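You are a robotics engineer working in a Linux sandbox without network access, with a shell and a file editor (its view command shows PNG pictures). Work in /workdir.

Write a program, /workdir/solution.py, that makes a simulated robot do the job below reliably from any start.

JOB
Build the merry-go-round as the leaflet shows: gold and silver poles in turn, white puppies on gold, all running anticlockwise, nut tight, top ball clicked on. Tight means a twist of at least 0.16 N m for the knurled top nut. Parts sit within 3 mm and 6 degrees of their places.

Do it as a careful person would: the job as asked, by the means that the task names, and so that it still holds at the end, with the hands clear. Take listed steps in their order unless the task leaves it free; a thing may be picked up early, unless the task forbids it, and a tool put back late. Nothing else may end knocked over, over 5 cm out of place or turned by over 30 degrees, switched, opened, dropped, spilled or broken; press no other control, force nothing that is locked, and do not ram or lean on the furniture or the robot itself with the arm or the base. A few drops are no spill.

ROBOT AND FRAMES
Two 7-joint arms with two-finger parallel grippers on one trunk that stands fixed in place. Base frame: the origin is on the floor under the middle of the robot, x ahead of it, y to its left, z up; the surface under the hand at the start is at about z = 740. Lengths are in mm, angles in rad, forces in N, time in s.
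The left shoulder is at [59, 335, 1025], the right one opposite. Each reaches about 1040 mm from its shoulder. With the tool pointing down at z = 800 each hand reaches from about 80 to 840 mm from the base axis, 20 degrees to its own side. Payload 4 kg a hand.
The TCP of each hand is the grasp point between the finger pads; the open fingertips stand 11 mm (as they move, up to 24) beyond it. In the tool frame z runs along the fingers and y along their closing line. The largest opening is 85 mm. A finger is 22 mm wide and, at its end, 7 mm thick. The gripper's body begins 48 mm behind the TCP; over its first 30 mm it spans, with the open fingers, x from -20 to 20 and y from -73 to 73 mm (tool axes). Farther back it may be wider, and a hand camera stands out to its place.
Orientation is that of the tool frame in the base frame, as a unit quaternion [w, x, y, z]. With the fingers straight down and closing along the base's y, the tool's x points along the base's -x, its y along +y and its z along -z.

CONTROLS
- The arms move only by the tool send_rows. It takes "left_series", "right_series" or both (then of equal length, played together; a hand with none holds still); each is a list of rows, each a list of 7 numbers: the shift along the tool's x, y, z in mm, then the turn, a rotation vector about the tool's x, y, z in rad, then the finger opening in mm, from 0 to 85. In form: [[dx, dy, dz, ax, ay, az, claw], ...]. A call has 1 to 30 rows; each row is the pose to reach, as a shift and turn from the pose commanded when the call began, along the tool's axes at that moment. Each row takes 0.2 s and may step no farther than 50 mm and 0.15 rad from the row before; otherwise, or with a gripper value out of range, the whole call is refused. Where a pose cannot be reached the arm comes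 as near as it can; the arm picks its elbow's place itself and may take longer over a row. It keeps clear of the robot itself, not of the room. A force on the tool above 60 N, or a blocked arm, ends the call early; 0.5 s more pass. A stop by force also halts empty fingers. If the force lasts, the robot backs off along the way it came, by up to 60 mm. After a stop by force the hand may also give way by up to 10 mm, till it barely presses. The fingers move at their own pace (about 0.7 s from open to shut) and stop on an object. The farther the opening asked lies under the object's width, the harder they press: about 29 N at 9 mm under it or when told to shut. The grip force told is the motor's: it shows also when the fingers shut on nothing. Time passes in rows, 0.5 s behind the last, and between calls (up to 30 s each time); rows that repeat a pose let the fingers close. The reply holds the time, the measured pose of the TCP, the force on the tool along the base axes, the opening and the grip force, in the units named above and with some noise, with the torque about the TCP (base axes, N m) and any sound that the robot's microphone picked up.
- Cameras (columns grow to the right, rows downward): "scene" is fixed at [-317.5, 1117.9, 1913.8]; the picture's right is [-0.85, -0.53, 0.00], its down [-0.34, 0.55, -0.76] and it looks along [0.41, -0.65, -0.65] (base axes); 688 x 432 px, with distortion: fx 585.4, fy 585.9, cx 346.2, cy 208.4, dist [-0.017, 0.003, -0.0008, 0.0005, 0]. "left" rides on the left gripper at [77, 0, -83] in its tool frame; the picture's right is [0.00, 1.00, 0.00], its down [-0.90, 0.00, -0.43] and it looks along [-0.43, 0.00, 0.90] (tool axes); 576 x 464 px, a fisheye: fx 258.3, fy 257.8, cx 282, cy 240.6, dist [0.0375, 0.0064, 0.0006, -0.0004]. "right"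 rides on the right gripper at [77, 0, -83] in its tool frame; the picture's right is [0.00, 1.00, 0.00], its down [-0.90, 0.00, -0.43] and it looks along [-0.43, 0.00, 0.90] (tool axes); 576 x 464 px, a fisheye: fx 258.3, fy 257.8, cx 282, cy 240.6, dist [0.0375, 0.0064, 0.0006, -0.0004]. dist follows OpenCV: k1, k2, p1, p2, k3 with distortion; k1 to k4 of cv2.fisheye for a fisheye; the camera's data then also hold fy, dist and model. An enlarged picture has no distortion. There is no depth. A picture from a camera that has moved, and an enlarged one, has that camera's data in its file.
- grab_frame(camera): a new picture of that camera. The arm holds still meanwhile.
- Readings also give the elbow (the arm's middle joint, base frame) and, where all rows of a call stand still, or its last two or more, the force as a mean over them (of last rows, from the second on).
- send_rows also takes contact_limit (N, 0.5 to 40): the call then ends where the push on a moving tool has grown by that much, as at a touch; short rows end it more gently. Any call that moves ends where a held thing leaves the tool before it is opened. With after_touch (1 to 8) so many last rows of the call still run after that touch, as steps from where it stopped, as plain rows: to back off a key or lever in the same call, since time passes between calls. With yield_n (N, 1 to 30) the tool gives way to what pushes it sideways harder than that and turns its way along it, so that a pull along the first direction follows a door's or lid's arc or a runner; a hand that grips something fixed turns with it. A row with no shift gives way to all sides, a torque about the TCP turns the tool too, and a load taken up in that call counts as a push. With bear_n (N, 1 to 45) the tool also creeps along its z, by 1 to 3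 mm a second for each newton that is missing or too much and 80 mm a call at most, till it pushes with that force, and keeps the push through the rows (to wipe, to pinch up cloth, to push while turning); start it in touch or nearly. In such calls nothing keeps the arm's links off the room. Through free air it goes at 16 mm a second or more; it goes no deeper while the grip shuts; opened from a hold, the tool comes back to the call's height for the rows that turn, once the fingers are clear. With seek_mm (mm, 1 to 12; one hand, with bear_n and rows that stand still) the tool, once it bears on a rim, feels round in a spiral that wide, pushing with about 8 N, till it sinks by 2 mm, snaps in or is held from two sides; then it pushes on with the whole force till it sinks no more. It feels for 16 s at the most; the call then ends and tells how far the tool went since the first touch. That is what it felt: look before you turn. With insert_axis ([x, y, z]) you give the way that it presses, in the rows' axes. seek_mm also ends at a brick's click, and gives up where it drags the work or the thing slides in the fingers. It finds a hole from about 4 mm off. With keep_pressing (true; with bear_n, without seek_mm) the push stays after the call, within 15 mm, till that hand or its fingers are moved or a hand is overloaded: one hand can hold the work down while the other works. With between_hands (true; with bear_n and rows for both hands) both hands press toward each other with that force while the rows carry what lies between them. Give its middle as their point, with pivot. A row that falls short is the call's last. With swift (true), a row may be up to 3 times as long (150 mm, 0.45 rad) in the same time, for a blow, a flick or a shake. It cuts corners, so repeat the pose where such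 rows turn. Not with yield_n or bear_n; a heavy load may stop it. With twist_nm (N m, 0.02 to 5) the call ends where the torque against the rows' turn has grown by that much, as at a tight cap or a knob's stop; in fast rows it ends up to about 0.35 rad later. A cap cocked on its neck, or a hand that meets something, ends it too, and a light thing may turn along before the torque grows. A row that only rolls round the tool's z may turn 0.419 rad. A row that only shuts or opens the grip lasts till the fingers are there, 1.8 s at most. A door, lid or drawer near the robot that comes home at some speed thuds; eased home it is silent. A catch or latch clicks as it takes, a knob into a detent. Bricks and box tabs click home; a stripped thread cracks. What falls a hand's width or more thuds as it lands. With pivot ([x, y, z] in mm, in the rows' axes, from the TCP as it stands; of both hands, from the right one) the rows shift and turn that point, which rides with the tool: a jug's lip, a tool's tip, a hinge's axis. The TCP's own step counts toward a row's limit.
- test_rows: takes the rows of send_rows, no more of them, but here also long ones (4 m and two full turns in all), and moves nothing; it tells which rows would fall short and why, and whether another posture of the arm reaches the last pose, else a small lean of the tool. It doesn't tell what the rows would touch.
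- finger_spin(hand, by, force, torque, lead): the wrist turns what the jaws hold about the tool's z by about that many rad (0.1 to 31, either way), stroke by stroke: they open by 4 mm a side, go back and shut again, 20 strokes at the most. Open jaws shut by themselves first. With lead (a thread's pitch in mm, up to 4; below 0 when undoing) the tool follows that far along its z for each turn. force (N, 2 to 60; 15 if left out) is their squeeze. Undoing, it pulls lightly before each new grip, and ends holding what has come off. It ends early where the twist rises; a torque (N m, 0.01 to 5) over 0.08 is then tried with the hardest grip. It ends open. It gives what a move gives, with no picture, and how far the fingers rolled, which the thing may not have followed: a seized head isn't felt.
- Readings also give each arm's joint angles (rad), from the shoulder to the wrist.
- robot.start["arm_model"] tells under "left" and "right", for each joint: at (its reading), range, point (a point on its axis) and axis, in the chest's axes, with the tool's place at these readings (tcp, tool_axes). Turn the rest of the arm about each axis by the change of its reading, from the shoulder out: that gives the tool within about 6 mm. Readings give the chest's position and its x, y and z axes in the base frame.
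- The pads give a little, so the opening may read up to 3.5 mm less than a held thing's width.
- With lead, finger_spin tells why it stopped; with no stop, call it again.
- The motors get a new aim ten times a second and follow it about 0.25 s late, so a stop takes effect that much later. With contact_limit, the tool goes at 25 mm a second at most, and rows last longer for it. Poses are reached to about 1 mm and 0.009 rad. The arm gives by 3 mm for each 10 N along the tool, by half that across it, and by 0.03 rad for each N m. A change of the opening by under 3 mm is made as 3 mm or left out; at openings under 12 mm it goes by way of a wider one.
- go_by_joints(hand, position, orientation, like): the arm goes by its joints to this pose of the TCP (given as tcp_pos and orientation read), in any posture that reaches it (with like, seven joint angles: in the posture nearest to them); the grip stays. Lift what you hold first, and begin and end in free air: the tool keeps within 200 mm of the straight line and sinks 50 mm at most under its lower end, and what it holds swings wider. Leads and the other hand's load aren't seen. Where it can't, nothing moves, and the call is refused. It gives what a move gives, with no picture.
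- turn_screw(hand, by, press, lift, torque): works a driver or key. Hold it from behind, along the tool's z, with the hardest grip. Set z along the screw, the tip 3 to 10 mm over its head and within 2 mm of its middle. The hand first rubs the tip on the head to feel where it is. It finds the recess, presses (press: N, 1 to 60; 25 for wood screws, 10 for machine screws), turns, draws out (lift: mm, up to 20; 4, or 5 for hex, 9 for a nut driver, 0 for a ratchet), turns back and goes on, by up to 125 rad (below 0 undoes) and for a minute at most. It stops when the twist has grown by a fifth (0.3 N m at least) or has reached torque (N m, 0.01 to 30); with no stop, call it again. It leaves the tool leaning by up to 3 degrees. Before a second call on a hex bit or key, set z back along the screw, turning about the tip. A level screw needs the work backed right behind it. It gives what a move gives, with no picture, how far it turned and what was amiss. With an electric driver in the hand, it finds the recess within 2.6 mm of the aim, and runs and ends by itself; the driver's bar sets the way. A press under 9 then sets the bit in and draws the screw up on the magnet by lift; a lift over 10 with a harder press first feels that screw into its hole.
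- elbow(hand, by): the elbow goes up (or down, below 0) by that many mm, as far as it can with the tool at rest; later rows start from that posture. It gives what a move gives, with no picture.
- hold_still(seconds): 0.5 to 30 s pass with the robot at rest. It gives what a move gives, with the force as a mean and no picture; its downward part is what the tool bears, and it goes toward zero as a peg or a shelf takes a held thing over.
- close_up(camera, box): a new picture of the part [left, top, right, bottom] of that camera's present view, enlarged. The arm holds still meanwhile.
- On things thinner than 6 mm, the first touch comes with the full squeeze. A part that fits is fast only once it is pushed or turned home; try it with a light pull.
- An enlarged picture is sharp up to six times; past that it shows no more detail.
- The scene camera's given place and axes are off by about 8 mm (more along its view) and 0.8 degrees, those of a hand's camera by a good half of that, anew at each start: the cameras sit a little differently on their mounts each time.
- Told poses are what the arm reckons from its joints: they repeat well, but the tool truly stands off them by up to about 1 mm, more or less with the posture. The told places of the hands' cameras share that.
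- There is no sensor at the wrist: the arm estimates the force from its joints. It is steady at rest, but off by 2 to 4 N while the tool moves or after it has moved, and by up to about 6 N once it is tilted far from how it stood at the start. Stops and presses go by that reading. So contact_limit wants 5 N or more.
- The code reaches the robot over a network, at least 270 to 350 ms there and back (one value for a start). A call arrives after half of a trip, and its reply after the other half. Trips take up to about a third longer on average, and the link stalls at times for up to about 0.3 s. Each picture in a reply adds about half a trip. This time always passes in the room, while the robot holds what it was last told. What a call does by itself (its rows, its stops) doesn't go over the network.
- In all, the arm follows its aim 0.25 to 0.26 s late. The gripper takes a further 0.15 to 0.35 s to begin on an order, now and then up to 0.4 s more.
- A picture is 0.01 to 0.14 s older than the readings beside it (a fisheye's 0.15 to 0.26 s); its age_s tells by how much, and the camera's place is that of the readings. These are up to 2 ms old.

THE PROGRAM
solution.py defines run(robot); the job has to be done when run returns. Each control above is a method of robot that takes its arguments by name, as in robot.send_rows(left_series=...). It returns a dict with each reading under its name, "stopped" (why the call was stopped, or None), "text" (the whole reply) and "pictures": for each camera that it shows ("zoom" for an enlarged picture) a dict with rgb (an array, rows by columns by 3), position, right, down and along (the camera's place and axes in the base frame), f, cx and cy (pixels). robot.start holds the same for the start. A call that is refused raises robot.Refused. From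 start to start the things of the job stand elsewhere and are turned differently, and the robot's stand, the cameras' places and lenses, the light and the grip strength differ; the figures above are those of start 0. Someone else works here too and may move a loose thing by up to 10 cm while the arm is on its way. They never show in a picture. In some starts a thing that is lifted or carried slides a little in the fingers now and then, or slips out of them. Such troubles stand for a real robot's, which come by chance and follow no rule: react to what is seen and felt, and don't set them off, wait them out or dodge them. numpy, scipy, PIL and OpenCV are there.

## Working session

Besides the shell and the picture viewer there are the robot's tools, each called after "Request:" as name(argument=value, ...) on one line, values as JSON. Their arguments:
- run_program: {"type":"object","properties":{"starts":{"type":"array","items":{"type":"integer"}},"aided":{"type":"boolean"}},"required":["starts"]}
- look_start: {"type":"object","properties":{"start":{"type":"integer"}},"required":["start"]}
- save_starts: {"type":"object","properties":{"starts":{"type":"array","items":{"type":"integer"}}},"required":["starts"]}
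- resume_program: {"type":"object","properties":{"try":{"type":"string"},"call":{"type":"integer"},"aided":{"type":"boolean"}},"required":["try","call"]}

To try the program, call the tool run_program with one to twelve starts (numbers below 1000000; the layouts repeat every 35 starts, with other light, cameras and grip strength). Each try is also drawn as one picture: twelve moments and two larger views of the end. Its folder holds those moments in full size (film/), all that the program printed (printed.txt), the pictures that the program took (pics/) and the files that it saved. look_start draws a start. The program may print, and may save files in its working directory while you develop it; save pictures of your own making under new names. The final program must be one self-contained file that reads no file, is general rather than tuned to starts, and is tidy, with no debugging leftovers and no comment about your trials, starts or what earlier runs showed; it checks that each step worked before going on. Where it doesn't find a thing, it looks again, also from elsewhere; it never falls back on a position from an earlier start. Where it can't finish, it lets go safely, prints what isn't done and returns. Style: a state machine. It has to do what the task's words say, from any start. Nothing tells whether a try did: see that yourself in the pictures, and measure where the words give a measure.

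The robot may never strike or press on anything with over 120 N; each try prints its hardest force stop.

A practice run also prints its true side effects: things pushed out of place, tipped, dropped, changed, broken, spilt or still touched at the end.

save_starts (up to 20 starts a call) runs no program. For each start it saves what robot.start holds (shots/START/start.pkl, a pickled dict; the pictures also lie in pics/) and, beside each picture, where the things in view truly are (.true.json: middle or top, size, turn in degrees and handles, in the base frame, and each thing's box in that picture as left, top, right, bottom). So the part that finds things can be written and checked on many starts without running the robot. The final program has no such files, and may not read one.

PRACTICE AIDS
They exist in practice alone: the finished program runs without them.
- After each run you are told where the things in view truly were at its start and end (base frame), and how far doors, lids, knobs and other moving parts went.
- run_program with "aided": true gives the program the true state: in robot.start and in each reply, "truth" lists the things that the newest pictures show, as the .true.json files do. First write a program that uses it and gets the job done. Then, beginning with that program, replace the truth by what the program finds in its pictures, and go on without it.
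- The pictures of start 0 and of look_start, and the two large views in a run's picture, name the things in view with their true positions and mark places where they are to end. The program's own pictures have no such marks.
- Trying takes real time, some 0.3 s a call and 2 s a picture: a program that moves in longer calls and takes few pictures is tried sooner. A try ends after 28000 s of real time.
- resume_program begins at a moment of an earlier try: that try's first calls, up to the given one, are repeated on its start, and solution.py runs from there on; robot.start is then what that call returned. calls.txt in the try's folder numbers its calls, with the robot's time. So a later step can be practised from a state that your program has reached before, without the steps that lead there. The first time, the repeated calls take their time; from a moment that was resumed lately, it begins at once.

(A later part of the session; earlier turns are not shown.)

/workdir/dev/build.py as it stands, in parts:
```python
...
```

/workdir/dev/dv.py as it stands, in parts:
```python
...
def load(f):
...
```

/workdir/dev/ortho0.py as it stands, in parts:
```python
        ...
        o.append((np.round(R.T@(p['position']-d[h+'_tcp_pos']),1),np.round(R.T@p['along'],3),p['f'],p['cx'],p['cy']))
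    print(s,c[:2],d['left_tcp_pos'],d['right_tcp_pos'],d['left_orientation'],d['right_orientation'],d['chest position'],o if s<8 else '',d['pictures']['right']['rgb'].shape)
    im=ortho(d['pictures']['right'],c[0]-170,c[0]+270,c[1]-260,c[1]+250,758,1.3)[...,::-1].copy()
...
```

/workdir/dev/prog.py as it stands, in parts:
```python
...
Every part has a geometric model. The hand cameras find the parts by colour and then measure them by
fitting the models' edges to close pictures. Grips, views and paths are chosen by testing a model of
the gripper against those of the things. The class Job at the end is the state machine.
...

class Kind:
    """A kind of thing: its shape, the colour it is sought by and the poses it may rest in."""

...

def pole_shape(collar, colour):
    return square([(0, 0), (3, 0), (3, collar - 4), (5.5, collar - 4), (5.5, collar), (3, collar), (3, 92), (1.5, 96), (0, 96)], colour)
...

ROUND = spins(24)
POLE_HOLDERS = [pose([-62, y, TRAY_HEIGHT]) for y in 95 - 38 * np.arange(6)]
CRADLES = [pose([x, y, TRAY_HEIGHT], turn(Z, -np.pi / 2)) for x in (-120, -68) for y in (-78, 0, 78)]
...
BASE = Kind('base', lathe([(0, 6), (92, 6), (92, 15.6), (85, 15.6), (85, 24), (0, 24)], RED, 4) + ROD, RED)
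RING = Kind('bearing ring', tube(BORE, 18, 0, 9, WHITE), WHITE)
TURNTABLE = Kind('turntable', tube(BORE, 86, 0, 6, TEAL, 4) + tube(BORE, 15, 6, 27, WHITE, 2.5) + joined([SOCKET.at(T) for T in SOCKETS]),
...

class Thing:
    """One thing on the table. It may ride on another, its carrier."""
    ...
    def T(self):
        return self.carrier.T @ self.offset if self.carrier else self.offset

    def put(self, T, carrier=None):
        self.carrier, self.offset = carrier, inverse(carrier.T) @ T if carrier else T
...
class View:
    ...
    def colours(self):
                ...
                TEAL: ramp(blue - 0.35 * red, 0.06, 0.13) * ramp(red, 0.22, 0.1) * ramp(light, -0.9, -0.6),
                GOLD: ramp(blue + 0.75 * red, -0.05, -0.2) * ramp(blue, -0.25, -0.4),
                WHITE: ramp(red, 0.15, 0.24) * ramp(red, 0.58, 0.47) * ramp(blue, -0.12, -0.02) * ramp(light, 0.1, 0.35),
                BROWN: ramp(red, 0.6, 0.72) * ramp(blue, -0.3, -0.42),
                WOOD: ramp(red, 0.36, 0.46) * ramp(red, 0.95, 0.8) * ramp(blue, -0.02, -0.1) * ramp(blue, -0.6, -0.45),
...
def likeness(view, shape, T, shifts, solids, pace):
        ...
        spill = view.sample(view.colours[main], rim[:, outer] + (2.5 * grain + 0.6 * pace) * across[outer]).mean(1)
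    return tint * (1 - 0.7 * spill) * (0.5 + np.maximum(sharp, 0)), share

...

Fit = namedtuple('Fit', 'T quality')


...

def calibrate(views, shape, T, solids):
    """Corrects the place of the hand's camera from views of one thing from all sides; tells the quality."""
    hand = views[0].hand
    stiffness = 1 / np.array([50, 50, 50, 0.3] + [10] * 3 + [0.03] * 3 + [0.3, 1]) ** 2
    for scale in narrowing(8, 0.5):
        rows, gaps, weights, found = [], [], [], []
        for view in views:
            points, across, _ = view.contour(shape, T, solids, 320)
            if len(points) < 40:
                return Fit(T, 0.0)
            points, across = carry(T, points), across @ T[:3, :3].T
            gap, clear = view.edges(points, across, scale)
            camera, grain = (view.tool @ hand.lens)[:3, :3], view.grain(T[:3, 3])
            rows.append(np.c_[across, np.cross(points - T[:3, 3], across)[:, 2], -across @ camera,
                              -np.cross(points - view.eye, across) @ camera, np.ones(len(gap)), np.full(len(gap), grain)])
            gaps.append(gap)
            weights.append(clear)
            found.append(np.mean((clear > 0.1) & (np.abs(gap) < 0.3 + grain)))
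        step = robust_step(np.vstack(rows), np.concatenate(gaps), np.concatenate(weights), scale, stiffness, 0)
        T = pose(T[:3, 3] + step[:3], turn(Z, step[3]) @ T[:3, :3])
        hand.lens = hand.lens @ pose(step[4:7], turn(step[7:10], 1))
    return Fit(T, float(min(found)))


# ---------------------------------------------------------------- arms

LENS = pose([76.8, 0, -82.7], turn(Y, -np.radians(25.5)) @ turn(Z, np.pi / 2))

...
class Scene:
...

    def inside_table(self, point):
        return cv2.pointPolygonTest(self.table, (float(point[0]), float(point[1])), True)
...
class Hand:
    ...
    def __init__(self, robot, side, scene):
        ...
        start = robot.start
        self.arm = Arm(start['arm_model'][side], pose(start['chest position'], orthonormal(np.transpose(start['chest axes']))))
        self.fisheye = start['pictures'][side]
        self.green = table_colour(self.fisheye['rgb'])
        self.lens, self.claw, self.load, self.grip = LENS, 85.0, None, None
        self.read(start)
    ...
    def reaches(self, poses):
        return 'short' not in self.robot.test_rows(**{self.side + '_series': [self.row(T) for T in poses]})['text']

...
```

View /workdir/dev/m1.png

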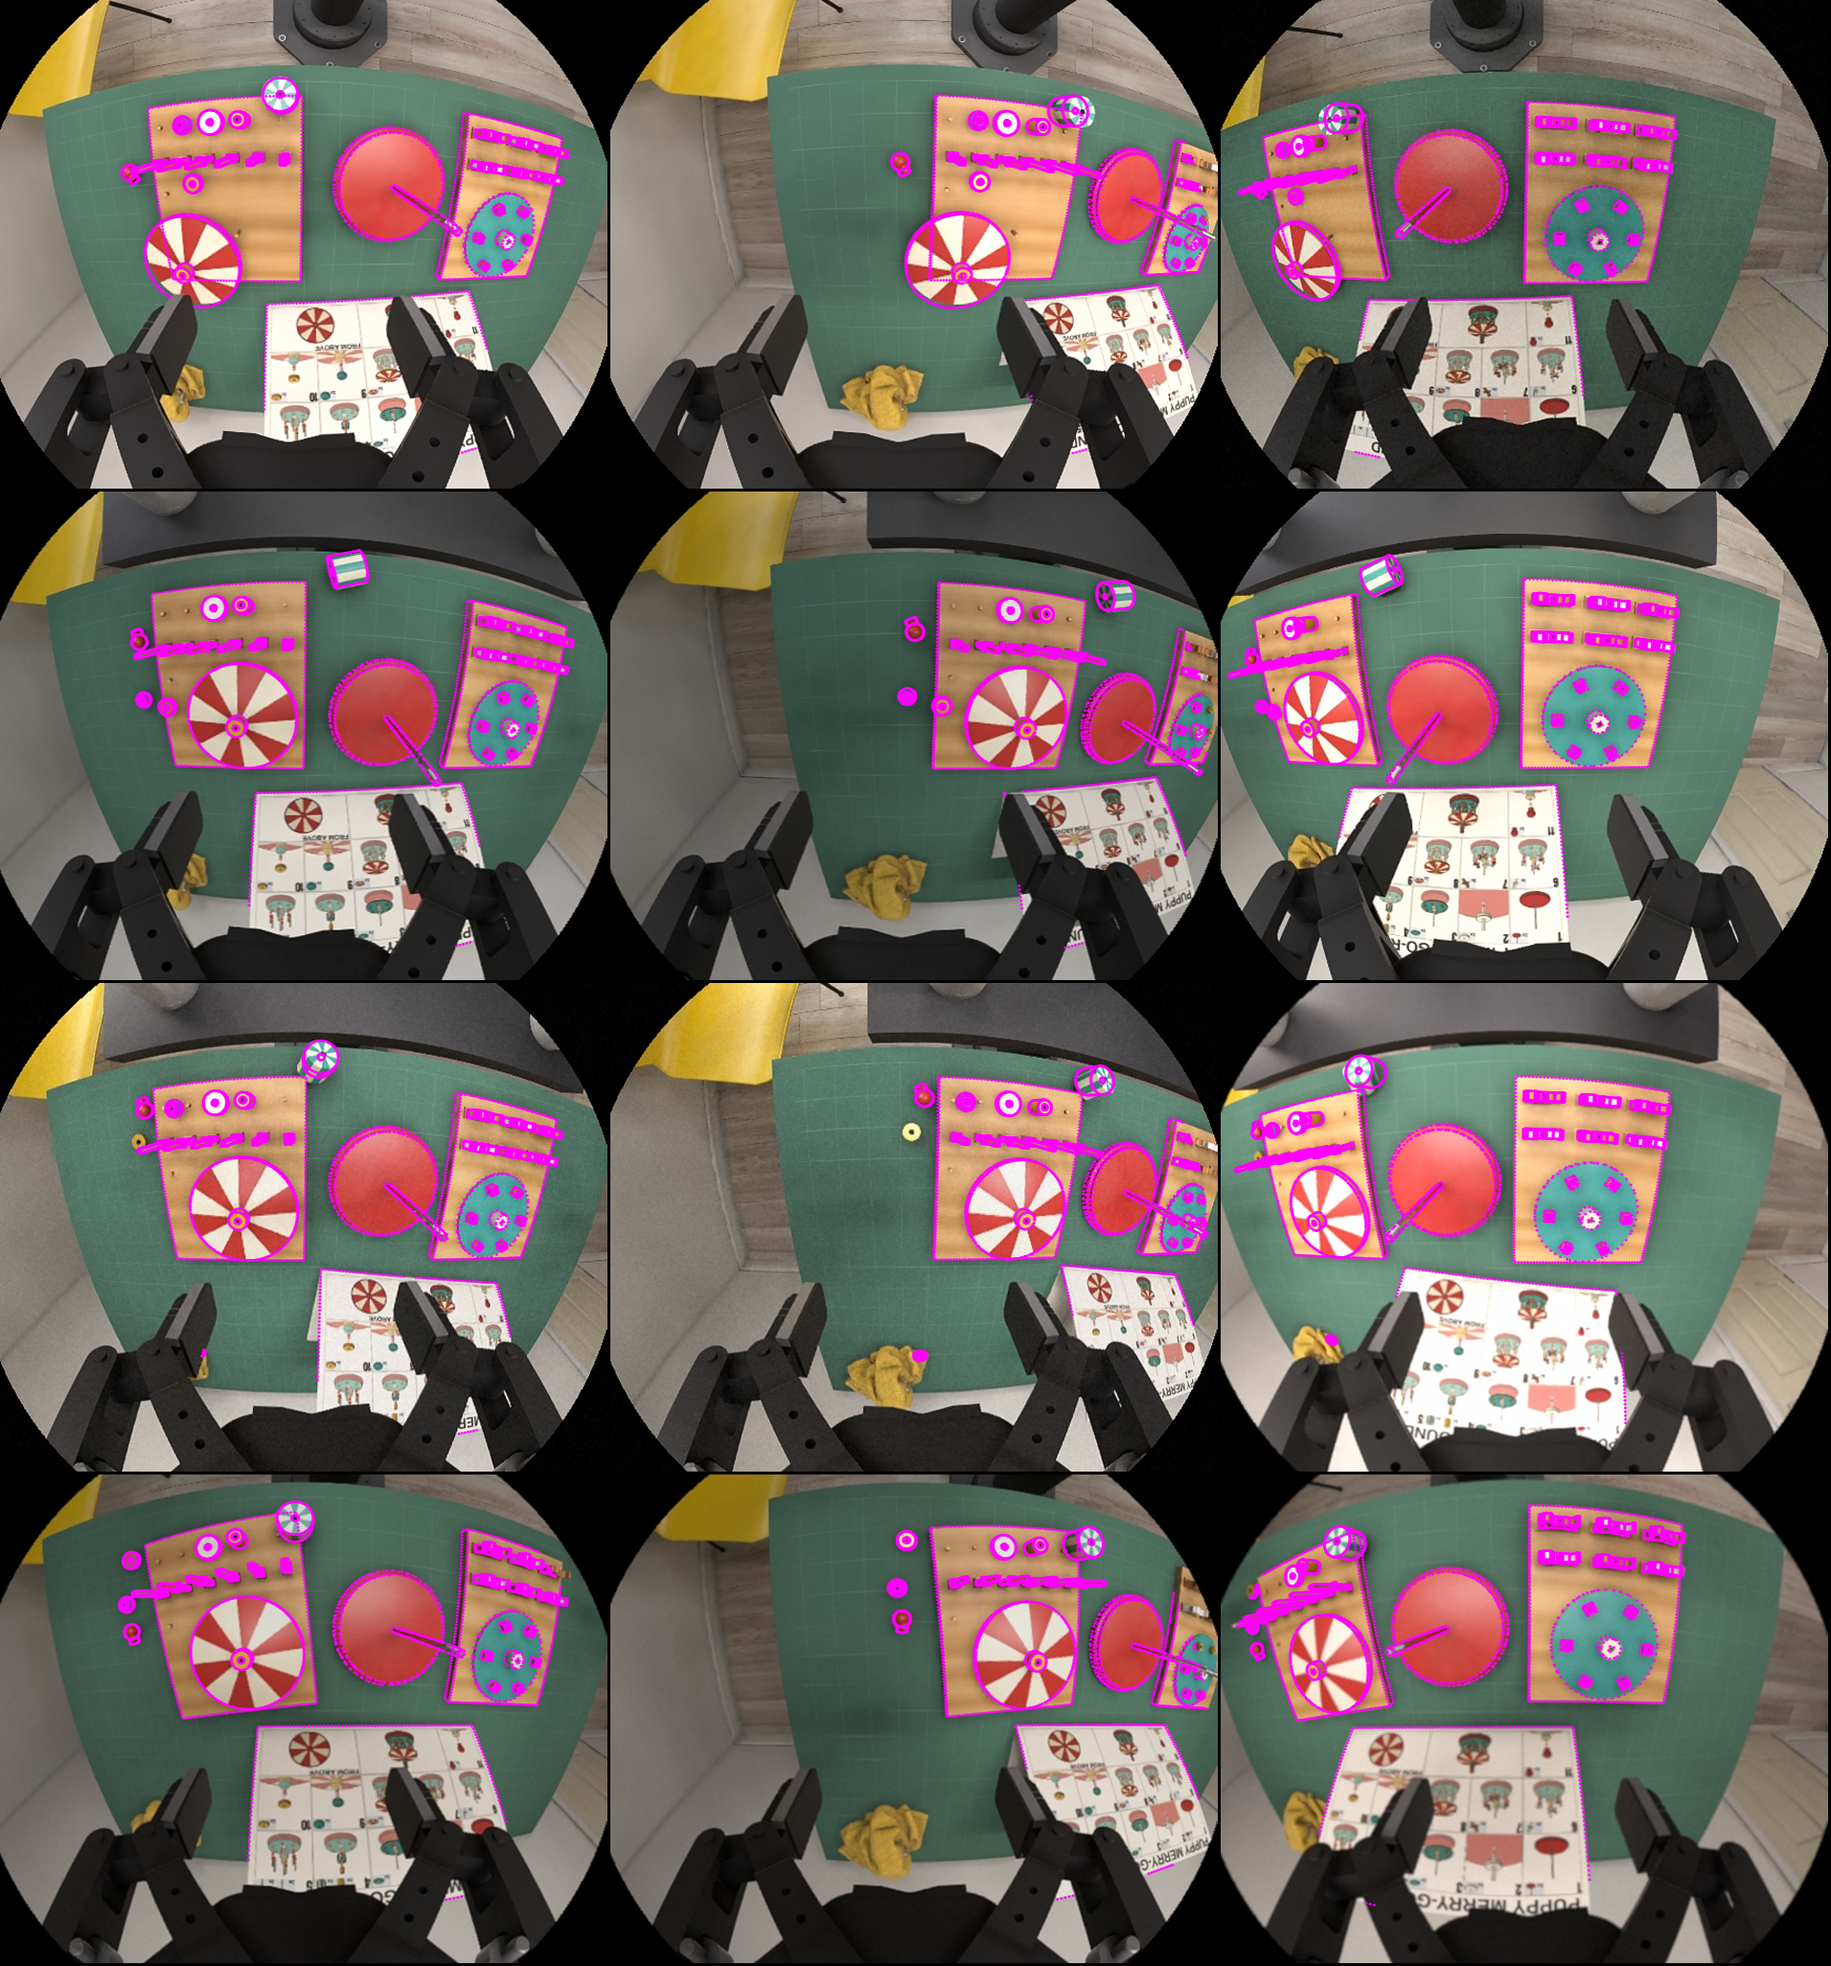

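```bash
cd /workdir/dev; python3 - <<'EOF'
p='/workdir/dev/src/30_vision.py'
s=open(p).read()
s=s.replace("GOLD: ramp(blue + 0.75 * red, -0.05, -0.2) * ramp(blue, -0.25, -0.4),","""GOLD: np.maximum(ramp(blue + 0.75 * red, -0.05, -0.2) * ramp(blue, -0.25, -0.4),
                                 ramp(blue + 1.5 * red, 0.5, 0.38) * ramp(blue, -0.02, -0.1) * ramp(light, 0.3, 0.45)),""")
s=s.replace("BROWN: ramp(red, 0.6, 0.72) * ramp(blue, -0.3, -0.42),","BROWN: ramp(red - 0.5 * blue, 0.76, 0.9) * ramp(blue + 0.2 * red, 0.0, -0.1),")
s=s.replace("return tint * (1 - 0.7 * spill) *","return tint * (1 - 0.8 * spill) ** 2 *")
s=s[:s.index('def calibrate(')]+'''def calibrate(views, shape, T, solids):
    """Corrects the place of the hand's camera from views of one thing from all sides."""
    hand = views[0].hand
    stiffness = 1 / np.array([50, 50, 50, 0.3] + [10] * 3 + [0.03] * 3 + [0.3, 1]) ** 2
    apparent = [fit([view], shape, scan([view], shape, [T], 15, 1.5, solids)[1], [3, 3, 3, 0.01, 0.01, 0.03], solids).T
                for view in views]
    for scale in (1.5, 2, 1.5, 1, 0.7, 0.5, 0.5):
        rows, gaps, weights, found = [], [], [], []
        for view, seeming in zip(views, apparent):
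            local, across, _ = view.contour(shape, seeming, solids, 320)
            if len(local) < 40:
                return Fit(T, 0.0)
            points, across = carry(seeming, local), across @ seeming[:3, :3].T
            gap, clear = view.edges(points, across, scale)
            camera, grain = (view.tool @ hand.lens)[:3, :3], view.grain(T[:3, 3])
            rows.append(np.c_[across, np.cross(points - T[:3, 3], across)[:, 2], -across @ camera,
                              -np.cross(points - view.eye, across) @ camera, np.ones(len(gap)), np.full(len(gap), grain)])
            gaps.append(gap + ((points - carry(T, local)) * across).sum(1))
            weights.append(clear)
            found.append(np.mean((clear > 0.1) & (np.abs(gap) < 0.3 + grain)))
        step = robust_step(np.vstack(rows), np.concatenate(gaps), np.concatenate(weights),
                           scale if apparent[0] is T else 30, stiffness, 0)
        T = pose(T[:3, 3] + step[:3], turn(Z, step[3]) @ T[:3, :3])
        hand.lens = hand.lens @ pose(step[4:7], turn(step[7:10], 1))
        apparent = [T] * len(views)
    return Fit(T, float(min(found)))
'''
open(p,'w').write(s)

p='/workdir/dev/src/20_parts.py'
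s=open(p).read()
a=s.index('class Kind:'); b=s.index('def pole_shape')
s=s[:a]+'''Style = namedtuple('Style', 'width point grip cost')


def styles(width, height, across, depth, tilts, cost=0.0):
    """Ways to hold a part by a point on its axis, the earlier tilts (in degrees) being preferred.

    The point lies `depth` behind the fingertips and `across` off the pads' middle. A style's grip is
    the part's pose in the tool frame.
    """
    point, on_pad = height * Z, [across, 0, fingertip(width) - depth]
    return [Style(width, point, pose(on_pad, tool_axes(0, np.radians(tilt)).T) @ pose(-point), cost + 0.15 * rank)
            for rank, tilt in enumerate(tilts)]


class Kind:
    """A kind of thing: its shape, the colour it is sought by, the poses it may rest in and how it is held.

    `sides` are the turns about its axis by which it may be gripped, `seatings` those in which it may
    be built in, and `flip` is a turn upside down that leaves it the same.
    """

    def __init__(self, name, shape, colour, rests=(np.eye(4),), grips=(), sides=spins(24), seatings=spins(24), flips=False):
        self.name, self.shape, self.colour, self.rests = name, shape, colour, list(rests)
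        self.grips, self.sides, self.seatings = grips, sides, seatings
        self.flips = [np.eye(4)] + [pose(2 * shape.middle, turn(Y, np.pi))] * flips


'''+s[b:]
s=s.replace("ROUND = spins(24)\n","")
a=s.index("RING = Kind("); b=s.index("class Thing:")
s=s[:a]+'''RING = Kind('bearing ring', tube(BORE, 18, 0, 9, WHITE), WHITE, flips=True,
            grips=styles(36, 7, 6, 3, (-35, -39)) + styles(36, 5, 0, 3.3, (0,), 1))
TURNTABLE = Kind('turntable', tube(BORE, 86, 0, 6, TEAL, 4) + tube(BORE, 15, 6, 27, WHITE, 2.5) + joined([SOCKET.at(T) for T in SOCKETS]),
                 TEAL, spins(8, np.pi / 3), styles(30, 17.5, 4, 6, (-36, -40)) + styles(30, 17, 0, 8, (0,), 1))
DRUM = Kind('drum', tube(BORE, 23, 0, 44, TEAL + STRIPED, 2.5), TEAL, [np.eye(4)] + [spin @ lying(23) for spin in spins(12, np.pi)],
            styles(46, 23, 2, 10, (-38, -44, -50, -57, 75, 90, 45, 0)), flips=True)
SPACER = Kind('spacer', tube(BORE, 11, 0, 33, GOLD), GOLD, [np.eye(4)] + [spin @ lying(11) for spin in spins(12, np.pi)],
              styles(22, 20, 3, 7, (-36, -42)) + styles(22, 17, 0, 5, (-50, 75, 90, 45, 0), 0.5), flips=True)
POLE_GRIPS, PUPPY_GRIPS = styles(6, 85, 0, 11, (0, 15, -15, 28, -28)), styles(12, 18.5, 0, 6.5, (-22, 22, -28, 28, -15, 15, -35, 35, 0))
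GOLD_POLE = Kind('gold pole', pole_shape(46, GOLD), GOLD, spins(4, np.pi / 2), POLE_GRIPS, spins(4), spins(4))
SILVER_POLE = Kind('silver pole', pole_shape(26, PLAIN), WHITE, spins(4, np.pi / 2), POLE_GRIPS, spins(4), spins(4))
WHITE_PUPPY = Kind('white puppy', puppy_shape(WHITE), WHITE, spins(24), PUPPY_GRIPS, spins(2), spins(1))
BROWN_PUPPY = Kind('brown puppy', puppy_shape(BROWN), BROWN, spins(24), PUPPY_GRIPS, spins(2), spins(1))
CANOPY = Kind('canopy', lathe([(BORE, 0), (88, 0), (88, 12), (14, 31), (14, 47.7), (BORE, 47.7)], GOLD, 3.5)
              .painted(RED + STRIPED, lambda x, y, z: (z > 12) & (np.hypot(x, y) > 14.5)), RED,
              grips=styles(28, 40, 0, 7, (0,)) + styles(28, 41, 0, 5, (15, -15), 1))
BEAD = Kind('bead', lathe([(BORE, 0), (9, 0), (12, 3.5), (13.2, 8), (12, 12.5), (9, 16), (BORE, 16)], TEAL, 1.5), TEAL,
            grips=styles(26.4, 8, 0, 5.8, (0,)), flips=True)
NUT = Kind('nut', tube(4.4, 13.8, 0, 8, GOLD, 1.5), GOLD, grips=styles(27.6, 4.5, 0, 2.9, (0,)), flips=True)
BALL = Kind('top ball', ball_shape(), RED, [np.eye(4)] + [spin @ lying(8.2, 0.245) for spin in spins(18)],
            styles(25.6, 19.5, 0, 7, (0,)) + styles(25.6, 19.5, 0, 4, (38, -38, 57, -57), 0.3) + styles(25.6, 19.5, 0, 7, (76, -76), 0.3))


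'''+s[b:]
s=s.replace('''    def put(self, T''','''    def rides_on(self, other):
        return self is other or (self.carrier is not None and self.carrier.rides_on(other))

    def put(self, T''')
s=s.replace("return self.carrier.T @ self.offset if self.carrier else self.offset","return self.carrier.T @ self.offset if self.carrier else self.offset")
open(p,'w').write(s)

# the tool's basic geometry is needed by the parts
p='/workdir/dev/src/40_arm.py'
s=open(p).read()
open('/workdir/dev/src/15_arm.py','w').write(s)
import os; os.remove(p)
EOF
cat > src/55_find.py <<'EOF'
# ---------------------------------------------------------------- finding

def grid(pace):
    return np.meshgrid(np.arange(100, 1000, pace), np.arange(-700, 700, pace), indexing='ij')


def best_views(views, point, count):
    """The views that look down on the point most steeply."""
    usable = [view for view in views if view.sees(point[None], [])[0]]
    return sorted(usable, key=lambda view: np.linalg.norm((view.eye - point)[:2]))[:count]


def mosaic(views, points, colour, solids):
    """How much of a colour the views agree to see at these points, apart from that of known things."""
    votes, looks = np.zeros(points.shape[:-1]), np.full(points.shape[:-1], 0.02)
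    for view in views:
        heed = in_frame(view.picture, view.local(points)) * unit(view.eye - points)[..., 2] ** 8
        votes += heed * view.sample(view.unexplained(colour, solids), points)
        looks += heed
    return votes / looks


def table_outline(views):
    """The corners of the rectangle that the green mat fills."""
    x, y = grid(8)
    green = mosaic(views, np.stack([x, y, np.full(x.shape, TABLE)], -1), GREEN, []) > 0.6
    green = cv2.morphologyEx(green.astype(np.uint8), cv2.MORPH_OPEN, np.ones((3, 3))) > 0
    return cv2.boxPoints(cv2.minAreaRect(np.float32(np.c_[x[green], y[green]])))


def blobs(views, kind, scene, solids, level):
    """Places on the table where the kind's colour stands out in a patch of about its size, the clearest first."""
    size = np.sort(kind.shape.half)[1]
    pace = np.clip(size / 4, 3, 12)
    x, y = grid(pace)
    floor = scene.floor(x, y) if level is None else np.full(x.shape, level)
    points = np.stack([x, y, floor + min(kind.shape.middle[2] + kind.shape.half[2], 25)], -1)
    seen = mosaic(views, points, kind.colour, solids)
    patch = cv2.GaussianBlur(seen, (0, 0), 0.5 * size / pace) - 0.8 * cv2.GaussianBlur(seen, (0, 0), 1.3 * size / pace)
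    peaks = (patch == cv2.dilate(patch, np.ones((5, 5)))) & (patch > 0.03)
    peaks = [(height, place) for height, place in zip(patch[peaks], points[peaks])
             if scene.inside_table(place) > 0 and (size > 50 or scene.within_reach(place))]
    peaks.sort(key=lambda peak: -peak[0])
    return [place for height, place in peaks[:8 if size < 50 else 3] if height > 0.25 * peaks[0][0]]


def resting(kind, scene, place, level=None):
    """The poses in which a thing of this kind may rest with its middle over the place."""
    size = np.sort(kind.shape.half)[1]
    round_about = place + min(size, 20) * np.array([0 * X, X, -X, Y, -Y])
    floors = np.unique(scene.floor(*round_about.T[:2])) if level is None else [level]
    return [shifted(rest, [*(place - carry(rest, kind.shape.middle))[:2], floor]) for rest in kind.rests for floor in floors]


def sightings(views, thing, scene, level=None):
    """Poses in which the thing may lie, on this level if it is known, the likeliest first with their likeness."""
    shape, solids = thing.shape, scene.solids(scene.riders(thing))
    size = np.sort(shape.half)[1]
    pace, found = np.clip(size / 8, 2, 8), []
    for place in blobs(views, thing.kind, scene, solids, level):
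        near = best_views(views, place, 3 if size < 50 else 5)
        if near:
            T = scan(near, shape, resting(thing.kind, scene, place, level), max(0.7 * size, 12), pace, solids)[1]
            T, quality = fit(near, shape, T, [5, 5, 3, 0.005, 0.005, 0.1], solids, 1.5 * pace)
            if size > 50 or scene.clearance(carry(T, shape.skin[:, 0]), np.zeros(len(shape.skin)), [thing]) > -9:
                found.append((scan(near, shape, [T], 2, 2, solids)[0] * (0.5 + 0.5 * quality), T))
    return sorted(found, key=lambda sighting: -sighting[0])


def about(T, point, R):
    """The pose T, turned by R about a point of its own frame."""
    centre = carry(T, point)
    return pose(centre - R @ centre, R) @ T


def measured(views, thing, scene):
    """The pose of a loose thing from close views; it is first sought as it lay, then in any pose near there."""
    shape, solids = thing.shape, scene.solids(scene.riders(thing))
    slim = thing.kind in (GOLD_POLE, SILVER_POLE)

    def settled(T):
        T, quality = fit(views, shape, T, [3, 3, 3, 0.15, 0.15, 0.15], solids)
        slope = angle_between(T[:3, 2], Z)
        rest = min((angle_between(rest[:3, 2], Z) for rest in thing.kind.rests), key=lambda angle: abs(angle - slope))
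        if abs(rest - slope) < 0.05 and not slim:
            level = about(T, shape.middle, turn(unit(np.cross(Z, T[:3, 2])), rest - slope))
            T, quality = fit(views, shape, level, [1, 1, 1, 0.001, 0.001, 0.05], solids, 1)
        return Fit(T, quality * float(ramp(scan(views, shape, [T], 1, 1, solids)[0], 0.05, 0.2)))

    turns = [about(thing.T, shape.middle, turn(Z, angle)) for angle in (0, 0.12, -0.12)]
    best = settled(scan(views, shape, turns, 6, 1, solids)[1])
    if best.quality < SURE:
        starts = resting(thing.kind, scene, carry(thing.T, shape.middle))
        top = shape.middle + Z * shape.half[2]
        starts += [about(shifted(T, 8 * Z), top, turn(flat(angle), 0.4)) for T in starts if T[2, 2] > 0.99 and len(starts) < 30
                   for angle in np.arange(8) * np.pi / 4]
        ranked = sorted((scan(views, shape, [T], 16, 2, solids) for T in starts), key=lambda found: -found[0])
        best = max([best] + [settled(T) for _, T in ranked[:4]], key=lambda found: found.quality)
    return best
EOF
python3 - <<'EOF'
p='/workdir/dev/src/50_hand.py'
s=open(p).read()
s=s.replace('''    def inside_table(self''','''    def riders(self, carrier):
        return [thing for thing in self.things if thing.rides_on(carrier)]

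    def within_reach(self, point):
        return any(np.linalg.norm((point - hand.arm.shoulder)[:2]) < 740 for hand in self.hands)

    def inside_table(self''')
open(p,'w').write(s)
p='/workdir/dev/src/30_vision.py'
s=open(p).read()
s=s.replace("Fit = namedtuple('Fit', 'T quality')","Fit = namedtuple('Fit', 'T quality')\nFAIR, SURE = 0.45, 0.6")
open(p,'w').write(s)
EOF
cat > src/60_plan.py <<'EOF'
# ---------------------------------------------------------------- planning

HOVER = 7.0
Pick = namedtuple('Pick', 'hand style flip tool opening cost')


def upward(T, height):
    """Poses from T up to this height over it, closer together at first."""
    return [shifted(T, Z * h) for h in (0, 5, 12, 22, 36, 60, 100, 150) if h < height] + [shifted(T, Z * height)]


@functools.cache
def guarded(opening):
    """The gripper's surface points and the distance that each is to keep."""
    points = gripper(opening).skin[:, 0]
    return points, np.interp(points[:, 2] - fingertip(opening), [-120, -30, -12], [5, 2, 1])


def crowding(scene, opening, poses, but=()):
    """A cost that grows as the gripper comes nearer to things along these poses; infinite if too near."""
    points, margins = guarded(round(opening))
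    least = 30
    for k, T in enumerate(poses):
        room = scene.clearance(carry(T, points), margins, but)
        if room < 0:
            return np.inf
        least = min(least, room) if k else least
    return 2.5 * np.exp(-least / 2)


def approach_height(thing):
    return 2 * min(thing.shape.radius, 25) + 5


def lift_height(thing):
    return 40.0


def pick_cost(scene, thing, style, tool):
    """The best opening for taking the thing with the tool at this pose, and what its narrowness costs."""
    if not np.isfinite(crowding(scene, style.width, [tool], [thing])):
        return np.inf, None
    for extra, cost in ((14, 0), (10, 0.3), (6, 1.0)):
        cost += crowding(scene, style.width + extra, upward(tool, approach_height(thing)))
        if np.isfinite(cost):
            return cost, style.width + extra
    return np.inf, None


def place_cost(scene, thing, width, tool, entry):
    """The best opening for letting go with the tool at this pose, and what its narrowness costs."""
    path = upward(tool, entry + HOVER)
    down = crowding(scene, width, path, [thing])
    for extra, cost in ((10, 0), (6, 0.5)) if np.isfinite(down) else ():
        cost += max(down, crowding(scene, width + extra, path, [thing]))
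        if np.isfinite(cost):
            return cost, width + extra
    return np.inf, None


def strain(hand, tool, height):
    return hand.arm.posture([shifted(tool, Z * height), tool], hand.angles)[1]


def cheapest(options, cost_of):
    """The best of options that each start with a lower bound of their cost; cost_of gives the rest of it."""
    best = (np.inf, None, None)
    for bound, *option in sorted(options, key=lambda option: option[0]):
        if bound >= best[0] - 0.2 or not np.isfinite(bound):
            break
        cost, detail = cost_of(*option)
        if bound + cost < best[0]:
            best = (bound + cost, option, detail)
    return best


Place = namedtuple('Place', 'seat opening cost')


def plan_place(hand, thing, width, grip, seat, entry):
    """The best way for the hand to put a part that it holds so into its seat, or None."""
    options = []
    for turned in (seat @ spin for spin in thing.kind.seatings):
        tool = turned @ inverse(grip)
        options.append((strain(hand, tool, entry + HOVER + 15), turned, tool))
    cost, option, opening = cheapest(options, lambda _, tool: place_cost(hand.scene, thing, width, tool, entry))
    return Place(option[0], opening, cost) if option else None


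def plan_pick(hands, thing, then):
    """The best way to take the thing; `then` gives the cost of going on with a hand, style and grip."""
    options = []
    for hand, style, flip, side in itertools.product(hands, thing.kind.grips, thing.kind.flips, thing.kind.sides):
        tool = thing.T @ flip @ side @ inverse(style.grip)
        if tool[2, 2] < -0.45:
            reach = -hand.arm.side * tool[1, 3] / 250
            options.append((style.cost + reach + 3 * abs(tool[2, 1]) + strain(hand, tool, approach_height(thing)), hand, style, flip, side, tool))
    onward = {}

    def cost_of(hand, style, flip, side, tool):
        key = hand, id(style), id(side) if len(thing.kind.seatings) < len(thing.kind.sides) else None
        if key not in onward:
            onward[key] = then(hand, style, style.grip @ inverse(side))
        if not np.isfinite(onward[key]):
            return np.inf, None
        cost, opening = pick_cost(hand.scene, thing, style, tool)
        return cost + onward[key], opening

    cost, option, opening = cheapest(options, cost_of)
    return Pick(option[0], option[1], option[2], option[4], opening, cost) if option else None


def viewpoint(point, R, distance, sideways, downward):
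    """The tool pose at which the camera sees the point in a given part of its picture."""
    sight = R @ LENS[:3, :3] @ unit([np.tan(sideways), np.tan(downward), 1])
    return pose(point - distance * sight - R @ LENS[:3, 3], R)


def plan_views(hand, shape, T, focus, radius, R, but):
    """Two tool poses with this orientation that show the shape round the focus from well apart, or None."""
    scene, point, nearest = hand.scene, carry(T, focus), max(155, 3 * radius)
    solids, options = scene.solids(but), []
    for scale, sideways, downward in itertools.product((1, 1.3, 1.7), (-0.5, 0, 0.5), (-0.6, -0.3, 0, 0.2)):
        tool = viewpoint(point, R, scale * nearest, sideways, downward)
        eye = carry(tool, LENS[:3, 3])
        if unit(eye - point)[2] < 0.3 or hand.arm.posture([tool])[1] > 2.5 or hand.room(tool) < 27:
            continue
        edges = carry(T, shape.contour(carry(inverse(T), eye), 100)[0])
        edges = edges[np.linalg.norm(edges - point, axis=1) < radius]
        seen = np.ones(len(edges), bool)
        for body, place in hand.bodies(tool) + solids:
            seen[seen] = ~body.hides(carry(inverse(place), edges[seen]), carry(inverse(place), eye))
        if len(edges) and seen.mean() > 0.4:
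            options.append((seen.mean() ** 2 / scale, eye - point, tool))
    pairs = [(a[0] * b[0] * np.sin(min(angle_between(a[1], b[1]), 0.95)) ** 2, a[2], b[2])
             for a, b in itertools.combinations(options, 2) if angle_between(a[1], b[1]) > 0.45]
    if not pairs:
        return None
    return sorted(max(pairs, key=lambda pair: pair[0])[1:], key=lambda tool: np.linalg.norm(tool[:3, 3] - hand.T[:3, 3]))
EOF
cat > src/70_job.py <<'EOF'
# ---------------------------------------------------------------- the job

Step = namedtuple('Step', 'part carrier seat entry')


class Job:
    """The state machine. Each state is a method that returns the next state."""

    def __init__(self, robot):
        self.robot, self.scene = robot, Scene()
        self.scene.hands = self.hands = [Hand(robot, side, self.scene) for side in ('left', 'right')]
        self.leaflet, self.pole_tray, self.puppy_tray, self.base, self.turntable, self.canopy, self.ring = self.large = [
            Thing(kind) for kind in (LEAFLET, POLE_TRAY, PUPPY_TRAY, BASE, TURNTABLE, CANOPY, RING)]
        drum, spacer, ball, nut, bead = self.small = [Thing(kind) for kind in (DRUM, SPACER, BALL, NUT, BEAD)]
        self.poles = [Thing(kind) for kind in (GOLD_POLE, SILVER_POLE) * 3]
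        self.puppies = [Thing(kind) for kind in (WHITE_PUPPY, BROWN_PUPPY) * 3]
        self.scene.things = self.large + self.small + self.poles + self.puppies
        height, stack = 24.0, []
        for part in (self.ring, self.turntable, drum, spacer, self.canopy, bead, nut, ball):
            stack.append(Step(part, self.base, pose(height * Z), ROD_TOP - height))
            height += {RING: 9, TURNTABLE: 27, DRUM: 44, SPACER: 33, CANOPY: 47.7, BEAD: 16, NUT: 8, BALL: 0}[part.kind]
        poles = [Step(pole, self.turntable, socket, 14) for pole, socket in zip(self.poles, SOCKETS)]
        puppies = [Step(puppy, pole, pose((collar - 7) * Z, turn(Z, np.pi / 2)), 96 - collar)
                   for puppy, pole, collar in zip(self.puppies, self.poles, (46, 26) * 3)]
        self.steps = stack[:4] + poles + puppies[::2] + puppies[1::2] + stack[4:]
        self.views, self.hand, self.pick, self.tries = [], self.hands[0], None, Counter()

    @property
    def step(self):
        return self.steps[0]

    @property
    def part(self):
        return self.step.part

    @property
    def seat(self):
        return self.step.carrier.T @ self.step.seat

    def run(self):
        state = self.survey
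        while state:
            state = self.enter(state)

    def enter(self, state):
        self.tries[state.__name__] += 1
        try:
            return state()
        except Stuck as trouble:
            print(f'{state.__name__}: {trouble}')
            return None

    # -- helpers

    def park(self, hand):
        if hand.arm.side * hand.T[1, 3] < 380 or hand.T[2, 3] < 1040:
            poses = [pose([300, hand.arm.side * 460, 1085], tool_axes(yaw)) for yaw in np.arange(24) * np.pi / 12]
            hand.travel(min(poses, key=lambda T: np.abs(hand.arm.posture([T], hand.angles)[0] - hand.angles).max()))

    def use(self, hand):
        """Makes this the working hand, with the other one out of its way."""
        self.park(self.hands[hand is self.hands[0]])
        self.hand = hand

    def look_round(self):
        """Pictures of the whole table from high above."""
        views = []
        for hand in self.hands:
            self.use(hand)
            for x, y in ((520, 390), (520, 130), (270, 130), (270, 390)):
                hand.travel(pose([x, hand.arm.side * y, 1085], tool_axes(np.pi, 0.35)))
                views.append(hand.survey())
        return views

    def two_views(self, shape, T, focus, radius, tool, but):
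        """Close pictures from two sides, taken with the tool turned as it will work if that can be."""
        hand = self.hand
        yaw = heading(tool[:3, 1]) - np.pi / 2
        others = [tool_axes(yaw + swing, tilt) for swing in (0, 0.8, -0.8, 1.6, -1.6, 2.4, -2.4, np.pi) for tilt in (0, -0.4)]
        for R in [tool[:3, :3]] + others:
            poses = plan_views(hand, shape, T, focus, radius, R, but)
            if poses:
                views = []
                for at in poses:
                    hand.travel(at, [tool] if np.isfinite(hand.arm.posture([at, tool])[1]) else [])
                    views.append(hand.look(carry(T, focus), radius))
                return views
        raise Stuck('there is no clear view')

    # -- getting to know the table

    def survey(self):
        for hand in self.hands:
            hand.glide(raised(hand.T, 1085), settle=0)
        self.views = self.look_round()
        self.scene.table = table_outline(self.views)
        for thing in self.large:
            level = TABLE if thing in self.large[:4] else None
            side = {self.pole_tray: -1, self.puppy_tray: 1}.get(thing, 0)
            found = [T for likeness, T in sightings(self.views, thing, self.scene, level) if likeness > 0.1 and side * T[1, 3] >= 0]
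            if not found:
                raise Stuck(f'the {thing.kind.name} is not to be seen')
            thing.put(found[0])
        return self.calibrate

    def calibrate(self):
        for hand in self.hands[::-1]:
            self.use(hand)
            thing = max((self.ring, self.turntable), key=lambda thing: hand.arm.side * thing.T[1, 3])
            point, poses = carry(thing.T, thing.shape.middle), []
            sights = itertools.cycle([(0.3, 300, -0.35, -0.1), (-0.25, 330, 0.35, -0.5), (0.0, 390, 0, 0.1), (0.45, 310, 0.3, 0.0)])
            for yaw in np.arange(8) * np.pi / 4:
                for tilt, *sight in itertools.islice(sights, 4):
                    T = viewpoint(point, tool_axes(yaw, tilt), *sight)
                    angles, effort = hand.arm.posture([T])
                    if effort < 2.5 and T[2, 3] > 900 and hand.room(T) > 29:
                        poses.append((angles[6], T))
                        break
            views = []
            for _, T in sorted(poses, key=lambda entry: entry[0]):
                hand.travel(T)
                views.append(hand.look(point, thing.shape.radius + 16))
            T, quality = calibrate(views, thing.shape, thing.T, self.scene.solids([thing]))
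            if quality < FAIR:
                raise Stuck(f'the {hand.side} camera could not be calibrated')
            thing.put(T)
        return self.take_stock

    def take_stock(self):
        scene = self.scene
        for thing in self.large[:-1]:
            near = best_views(self.views, carry(thing.T, thing.shape.middle), 5)
            thing.put(fit(near, thing.shape, thing.T, [5, 5, 2, 0.002, 0.002, 0.05], scene.solids([thing]), 8).T)
        for tray, holders, parts in ((self.pole_tray, POLE_HOLDERS, self.poles), (self.puppy_tray, CRADLES, self.puppies)):
            places = [tray.T @ holder for holder in holders]
            places.sort(key=lambda T: -scan(best_views(self.views, T[:3, 3], 3), parts[0].shape, [T], 3, 1, scene.solids(parts))[0])
            for part, T in zip(parts[::2] + parts[1::2], places):
                part.put(T, tray)
        for thing in self.small:
            found = sightings(self.views, thing, scene)
            if found:
                thing.put(found[0][1])
        return self.choose

    # -- one step of the leaflet

    def plan(self, hands):
        def placing(hand, style, grip):
            place = plan_place(hand, self.part, style.width, grip, self.seat, self.step.entry)
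            return place.cost if place else np.inf
        return plan_pick(hands, self.part, placing)

    def choose(self):
        if not self.steps:
            return self.finish
        self.pick = self.plan(self.hands)
        if not self.pick:
            raise Stuck(f'the {self.part.kind.name} cannot be gripped')
        self.use(self.pick.hand)
        return self.inspect

    def inspect(self):
        part = self.part
        self.close = self.two_views(part.shape, part.T, part.shape.middle, part.shape.radius + 10, self.pick.tool, [part])
        T, quality = measured(self.close, part, self.scene)
        if quality < FAIR:
            raise Stuck(f'the {part.kind.name} is not where it was')
        part.put(T)
        self.pick = self.plan([self.hand])
        if not self.pick:
            raise Stuck(f'the {self.part.kind.name} cannot be gripped')
        return self.grasp

    def grasp(self):
        hand, part, (_, style, flip, tool, opening, _) = self.hand, self.part, self.pick
        planned = inverse(tool) @ part.T
        hand.claw = opening
        hand.travel(shifted(tool, Z * approach_height(part)), [tool])
        view = hand.look(carry(part.T, part.shape.middle), min(part.shape.radius + 8, 70))
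        check = fit([view], part.shape, part.T, [0.3, 0.3, 0.3, 0.002, 0.002, 0.005], self.scene.solids([part]), 1.2)
        if check.quality < 0.35:
            raise Stuck(f'the {part.kind.name} has been moved')
        if hand.glide(shifted(tool, 4 * Z), 12, 0, contact_limit=8) or hand.glide(tool, 2, 2, contact_limit=8):
            raise Stuck('the fingers met something')
        hand.set_claw(0)
        if not -4.5 < hand.width - style.width < 2.5:
            raise Stuck(f'the fingers closed to {hand.width} mm on the {part.kind.name}')
        error = inverse(hand.T) @ tool
        hand.grip = pose(error[:3, 3] * [1, 0, 1], turn(Y, rotvec(error[:3, :3])[1])) @ planned @ flip
        hand.load, hand.held_width = part, hand.width
        part.put(None)
        if hand.glide(shifted(hand.T, Z * lift_height(part)), 8):
            raise Stuck('the lift was stopped')
        self.check_grip()
        return self.aim

    def check_grip(self):
        """Measures how the part lies in the fingers."""
        hand, part = self.hand, self.part
        T = hand.T @ hand.grip
        middle = part.shape.middle if part.shape.radius < 60 else self.pick.style.point
        view = hand.look(carry(T, middle), min(part.shape.radius + 4, 55))
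        view.screens = view.screens[:1]
        held, quality = fit([view], part.shape, view.tool @ hand.grip, [0.6, 0.8, 0.6, 0.01, 0.015, 0.01], [], 1.5,
                            view.tool[:3, :3], self.pick.style.point)
        if quality < 0.3:
            raise Stuck(f'the {part.kind.name} is not seen in the fingers')
        hand.grip = inverse(view.tool) @ held

    def aim(self):
        hand, step, scene = self.hand, self.step, self.scene
        self.place = plan_place(hand, self.part, self.pick.style.width, hand.grip, self.seat, step.entry)
        if not self.place:
            raise Stuck('the seat cannot be reached')
        seating = inverse(self.seat) @ self.place.seat
        tool = shifted(self.place.seat @ inverse(hand.grip), Z * (step.entry + HOVER))
        carrier = step.carrier
        if carrier is self.base:
            tip = ROD.only(lambda x, y, z: z > ROD_TOP - 30)
            views = self.two_views(tip, carrier.T, (ROD_TOP - 10) * Z, 26, tool, [carrier])
            start = scan(views, tip, [carrier.T], 4, 0.7, scene.solids([carrier]))[1]
            T, quality = fit(views, tip, start, [2, 2, 2, 0.001, 0.001, 0.001], scene.solids([carrier]), 1.5)
        else:
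            table = self.turntable
            if carrier is table:
                views = self.two_views(table.shape, table.T, step.seat[:3, 3] + 10 * Z, 35, tool, [table])
            else:
                views = self.two_views(carrier.shape, carrier.T, 50 * Z, 62, tool, [carrier])
            starts = [table.T @ pose(R=turn(Z, angle)) for angle in np.radians(np.arange(-12, 13, 1.5))]
            solids = scene.solids([table])
            T, quality = fit(views, table.shape, scan(views, table.shape, starts, 2, 1, solids)[1], [1.5, 1.5, 1.5, 0.01, 0.01, 0.05], solids, 1.5)
            if carrier is not table and quality > FAIR:
                table.put(T, self.base)
                upright = table.T @ SOCKETS[self.poles.index(carrier)]
                T, quality = fit(views, carrier.shape, upright, [0.3, 0.3, 0.7, 0.03, 0.03, 0.003], scene.solids([carrier]), 3, pivot=7 * Z)
        if quality < FAIR:
            raise Stuck(f'the {carrier.kind.name} is not where it was')
        carrier.put(T, carrier.carrier)
        self.place = self.place._replace(seat=self.seat @ seating)
        return self.insert

    def tool_at(self, height):
        """The tool pose that holds the part at this height over its seat."""
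        return self.place.seat @ pose(height * Z) @ inverse(self.hand.grip)

    def insert(self):
        hand, entry = self.hand, self.step.entry
        hand.travel(self.tool_at(entry + HOVER), [self.tool_at(0)])
        self.check_grip()
        if not hand.reaches([self.tool_at(entry), self.tool_at(0)]):
            raise Stuck('the arm cannot go down to the seat')
        hand.glide(self.tool_at(entry + 2.5), 3)
        if hand.glide(self.tool_at(max(entry - 6, 0.7)), 1.5, 1, contact_limit=6):
            raise Stuck('the part does not go on')
        if hand.glide(self.tool_at(0.7), 6, 2, contact_limit=8):
            raise Stuck('the part sticks')
        return self.release

    def release(self):
        hand, part = self.hand, self.part
        self.steps[0] = self.step._replace(seat=self.step.seat if len(part.kind.seatings) < 24 else
                                           inverse(self.step.carrier.T) @ self.place.seat)
        hand.load = None
        hand.set_claw(self.place.opening)
        part.put(self.seat, self.step.carrier)
        hand.glide(shifted(hand.T, Z * max(self.step.entry + HOVER, 35)), 20)
        return self.check

    def check(self):
        hand, part = self.hand, self.part
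        view = hand.look(carry(part.T, part.shape.middle), part.shape.radius + 8)
        T, quality = fit([view], part.shape, part.T, [0.5, 0.5, 5, 0.01, 0.01, 0.05], self.scene.solids([part]), 3)
        if quality < 0.35 or abs(T[2, 3] - part.T[2, 3]) > 3:
            raise Stuck(f'the {part.kind.name} is not in its place')
        self.steps.pop(0)
        self.tries.clear()
        return self.choose

    def finish(self):
        for hand in self.hands:
            self.park(hand)


def run(robot):
    Job(robot).run()
EOF
python3 build.py
cat > harness.py <<'EOF'
"""development wrapper: logs fits and states, saves overlays, checkpoints"""
import sys,time,pickle,os,copy,traceback; sys.path.insert(0,'/workdir/dev')
import numpy as np, cv2
def instrument(P,robot,pictures=True):
    S=dict(n=0,calls=0,t=0,state='',t0=time.time(),truth=None); log=open('log.txt','w'); os.makedirs('fits',exist_ok=True)
    def say(*a): print(*a,file=log,flush=True)
    P.say=say
    class R:
        Refused=robot.Refused; start=robot.start
        def __getattr__(s,name):
            f=getattr(robot,name)
            def g(**kw):
                r=f(**kw); S['calls']+=1; S['t']=r.get('t',S['t'])
                if r.get('truth'): S['truth']=r['truth']
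                extra=[k for k in r if 'sound' in k or 'heard' in k]
                if r.get('stopped') or extra or name in('finger_spin',) or (name=='test_rows' and 'short' in r['text']):
                    say(f"   call {S['calls']} {name} stopped={r.get('stopped')}",{k:r[k] for k in extra},r['text'][-300:] if name=='test_rows' else '',
                        *[f"{h}: F={r[h+'_contact_force']} w={r[h+'_width']} p={r[h+'_tcp_pos']}" for h in('left','right') if h+'_width' in r and (h+'_series' in kw or kw.get('hand')==h)])
                return r
            return g
    def draw(v,shape,T,solids):
        im=v.picture['rgb'][...,::-1].copy(); pts=v.contour(shape,T,solids,260)[0]
        for u in P.pixels(v.picture,v.local(P.carry(T,pts))): cv2.circle(im,tuple(np.round(u*8).astype(int).tolist()),7,(255,0,255),-1,cv2.LINE_AA,3)
        return im
    fit0=P.fit
    def fit(views,shape,T,doubt,solids,*a,**k):
        r=fit0(views,shape,T,doubt,solids,*a,**k)
        if S['state'] not in('survey','take_stock','calibrate') and views[0].picture['f']>300:
            axes=a[1] if len(a)>1 else np.eye(3); piv=a[2] if len(a)>2 else k.get('pivot',shape.middle); S['n']+=1
            say(f"   fit#{S['n']} q={r.quality:.2f} at {P.carry(r.T,piv).round(1)} d={((P.carry(r.T,piv)-P.carry(T,piv))@axes).round(2)} rot={np.degrees(P.rotvec(r.T[:3,:3]@T[:3,:3].T)@axes).round(2)} lean={np.degrees(P.angle_between(r.T[:3,2],P.Z)):.1f}")
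            if pictures: cv2.imwrite(f"fits/{S['n']:03d}_{S['state']}.jpg",np.hstack([cv2.resize(draw(v,shape,r.T,solids),(576,576)) for v in views]))
        return r
    P.fit=fit
    cal0=P.calibrate
    def cal(views,shape,T,solids):
        r=cal0(views,shape,T,solids); e=P.inverse(P.LENS)@views[0].hand.lens
        say('   calibrate',len(views),'q',round(r.quality,2),r.T[:3,3].round(1),e[:3,3].round(2),np.degrees(P.rotvec(e[:3,:3])).round(2))
        if pictures: cv2.imwrite(f'fits/cal_{views[0].hand.side}.jpg',np.hstack([cv2.resize(draw(v,shape,r.T,solids),(288,288)) for v in views]))
        return r
    P.calibrate=cal
    enter0=P.Job.enter
    def enter(job,state):
        S['state']=state.__name__
        say(f"[{S['calls']} t={S['t']:.0f} real={time.time()-S['t0']:.0f}] {state.__name__} {job.part.kind.name if job.steps else ''}")
        if state.__name__=='choose': checkpoint(P,job,S)
        if state.__name__=='grasp':
            p=job.pick; say('   pick',p.hand.side,'tilt',round(np.degrees(P.angle_between(p.tool[:3,2],-P.Z))),'yaw',round(np.degrees(P.wrap(P.heading(p.tool[:3,1])-np.pi/2))),'open',p.opening,'cost',round(p.cost,2))
        r=enter0(job,state)
        if state.__name__=='take_stock':
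            say('   ',[(t.kind.name,None if t.T is None else P.carry(t.T,t.shape.middle).round().astype(int).tolist()) for t in job.scene.things])
            pickle.dump(dict(log=[dict(hand=v.hand.side,tag='survey',pic=v.picture,tool=v.tool,opening=85) for v in job.views],truth=robot.start.get('truth'),green={h.side:h.green for h in job.hands},lens={h.side:h.lens for h in job.hands}),open('log.pkl','wb'))
        return r
    P.Job.enter=enter
    return R(),S
def checkpoint(P,job,S):
    th=job.scene.things
    d=dict(things=[(None if t.carrier is None else th.index(t.carrier),t.offset) for t in th],left=len(job.steps),table=job.scene.table,
           hands=[dict(lens=h.lens,claw=h.claw,green=h.green,fisheye=h.fisheye,arm=h.arm.__dict__) for h in job.hands],model=job.robot.start.get('arm_model'))
    pickle.dump(d,open(f"ck_{S['calls']+S.get('base',0)}.pkl",'wb'))
def restore(P,robot,file):
    d=pickle.load(open(file,'rb')); st=dict(robot.start)
    if 'left_tcp_pos' not in st: st.update(robot.hold_still(seconds=0.5))
    st['arm_model']=d['model']; st['pictures']={s:h['fisheye'] for s,h in zip(('left','right'),d['hands'])}
    type(robot).start=st; job=P.Job(robot); th=job.scene.things
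    for t,(c,o) in zip(th,d['things']): t.carrier=None if c is None else th[c]; t.offset=o
    job.steps=job.steps[len(job.steps)-d['left']:]; job.scene.table=d['table']
    for h,e in zip(job.hands,d['hands']): h.lens,h.claw,h.green=e['lens'],e['claw'],e['green']
    return job
def go(robot,resume=None,stop=None):
    import prog as P
    R,S=instrument(P,robot)
    if resume:
        job=restore(P,R,resume); state=job.choose; S['base']=int(resume.split('_')[-1][:-4])
    else: job=P.Job(R); state=job.survey
    try:
        while state and not (stop and stop(job,state)): state=job.enter(state)
    except Exception: traceback.print_exc(file=sys.stdout)
    print('left',len(job.steps),'t',S['t'],'real',round(time.time()-S['t0']))
    return job
EOF
cat > ../solution.py <<'EOF'
import sys; sys.path.insert(0,'/workdir/dev')
import harness
def run(robot): harness.go(robot,stop=lambda job,state: len(job.steps)<=16)
EOF
sed -i 's/self.lens, self.claw, self.load, self.grip = LENS, 85.0, None, None/self.lens, self.claw, self.load, self.grip, self.held_width = LENS, 85.0, None, None, 0.0/' src/50_hand.py; python3 build.py; python3 -c "
import time; t=time.time()
import prog; print(time.time()-t)"
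```

```text
0.7846810817718506
```

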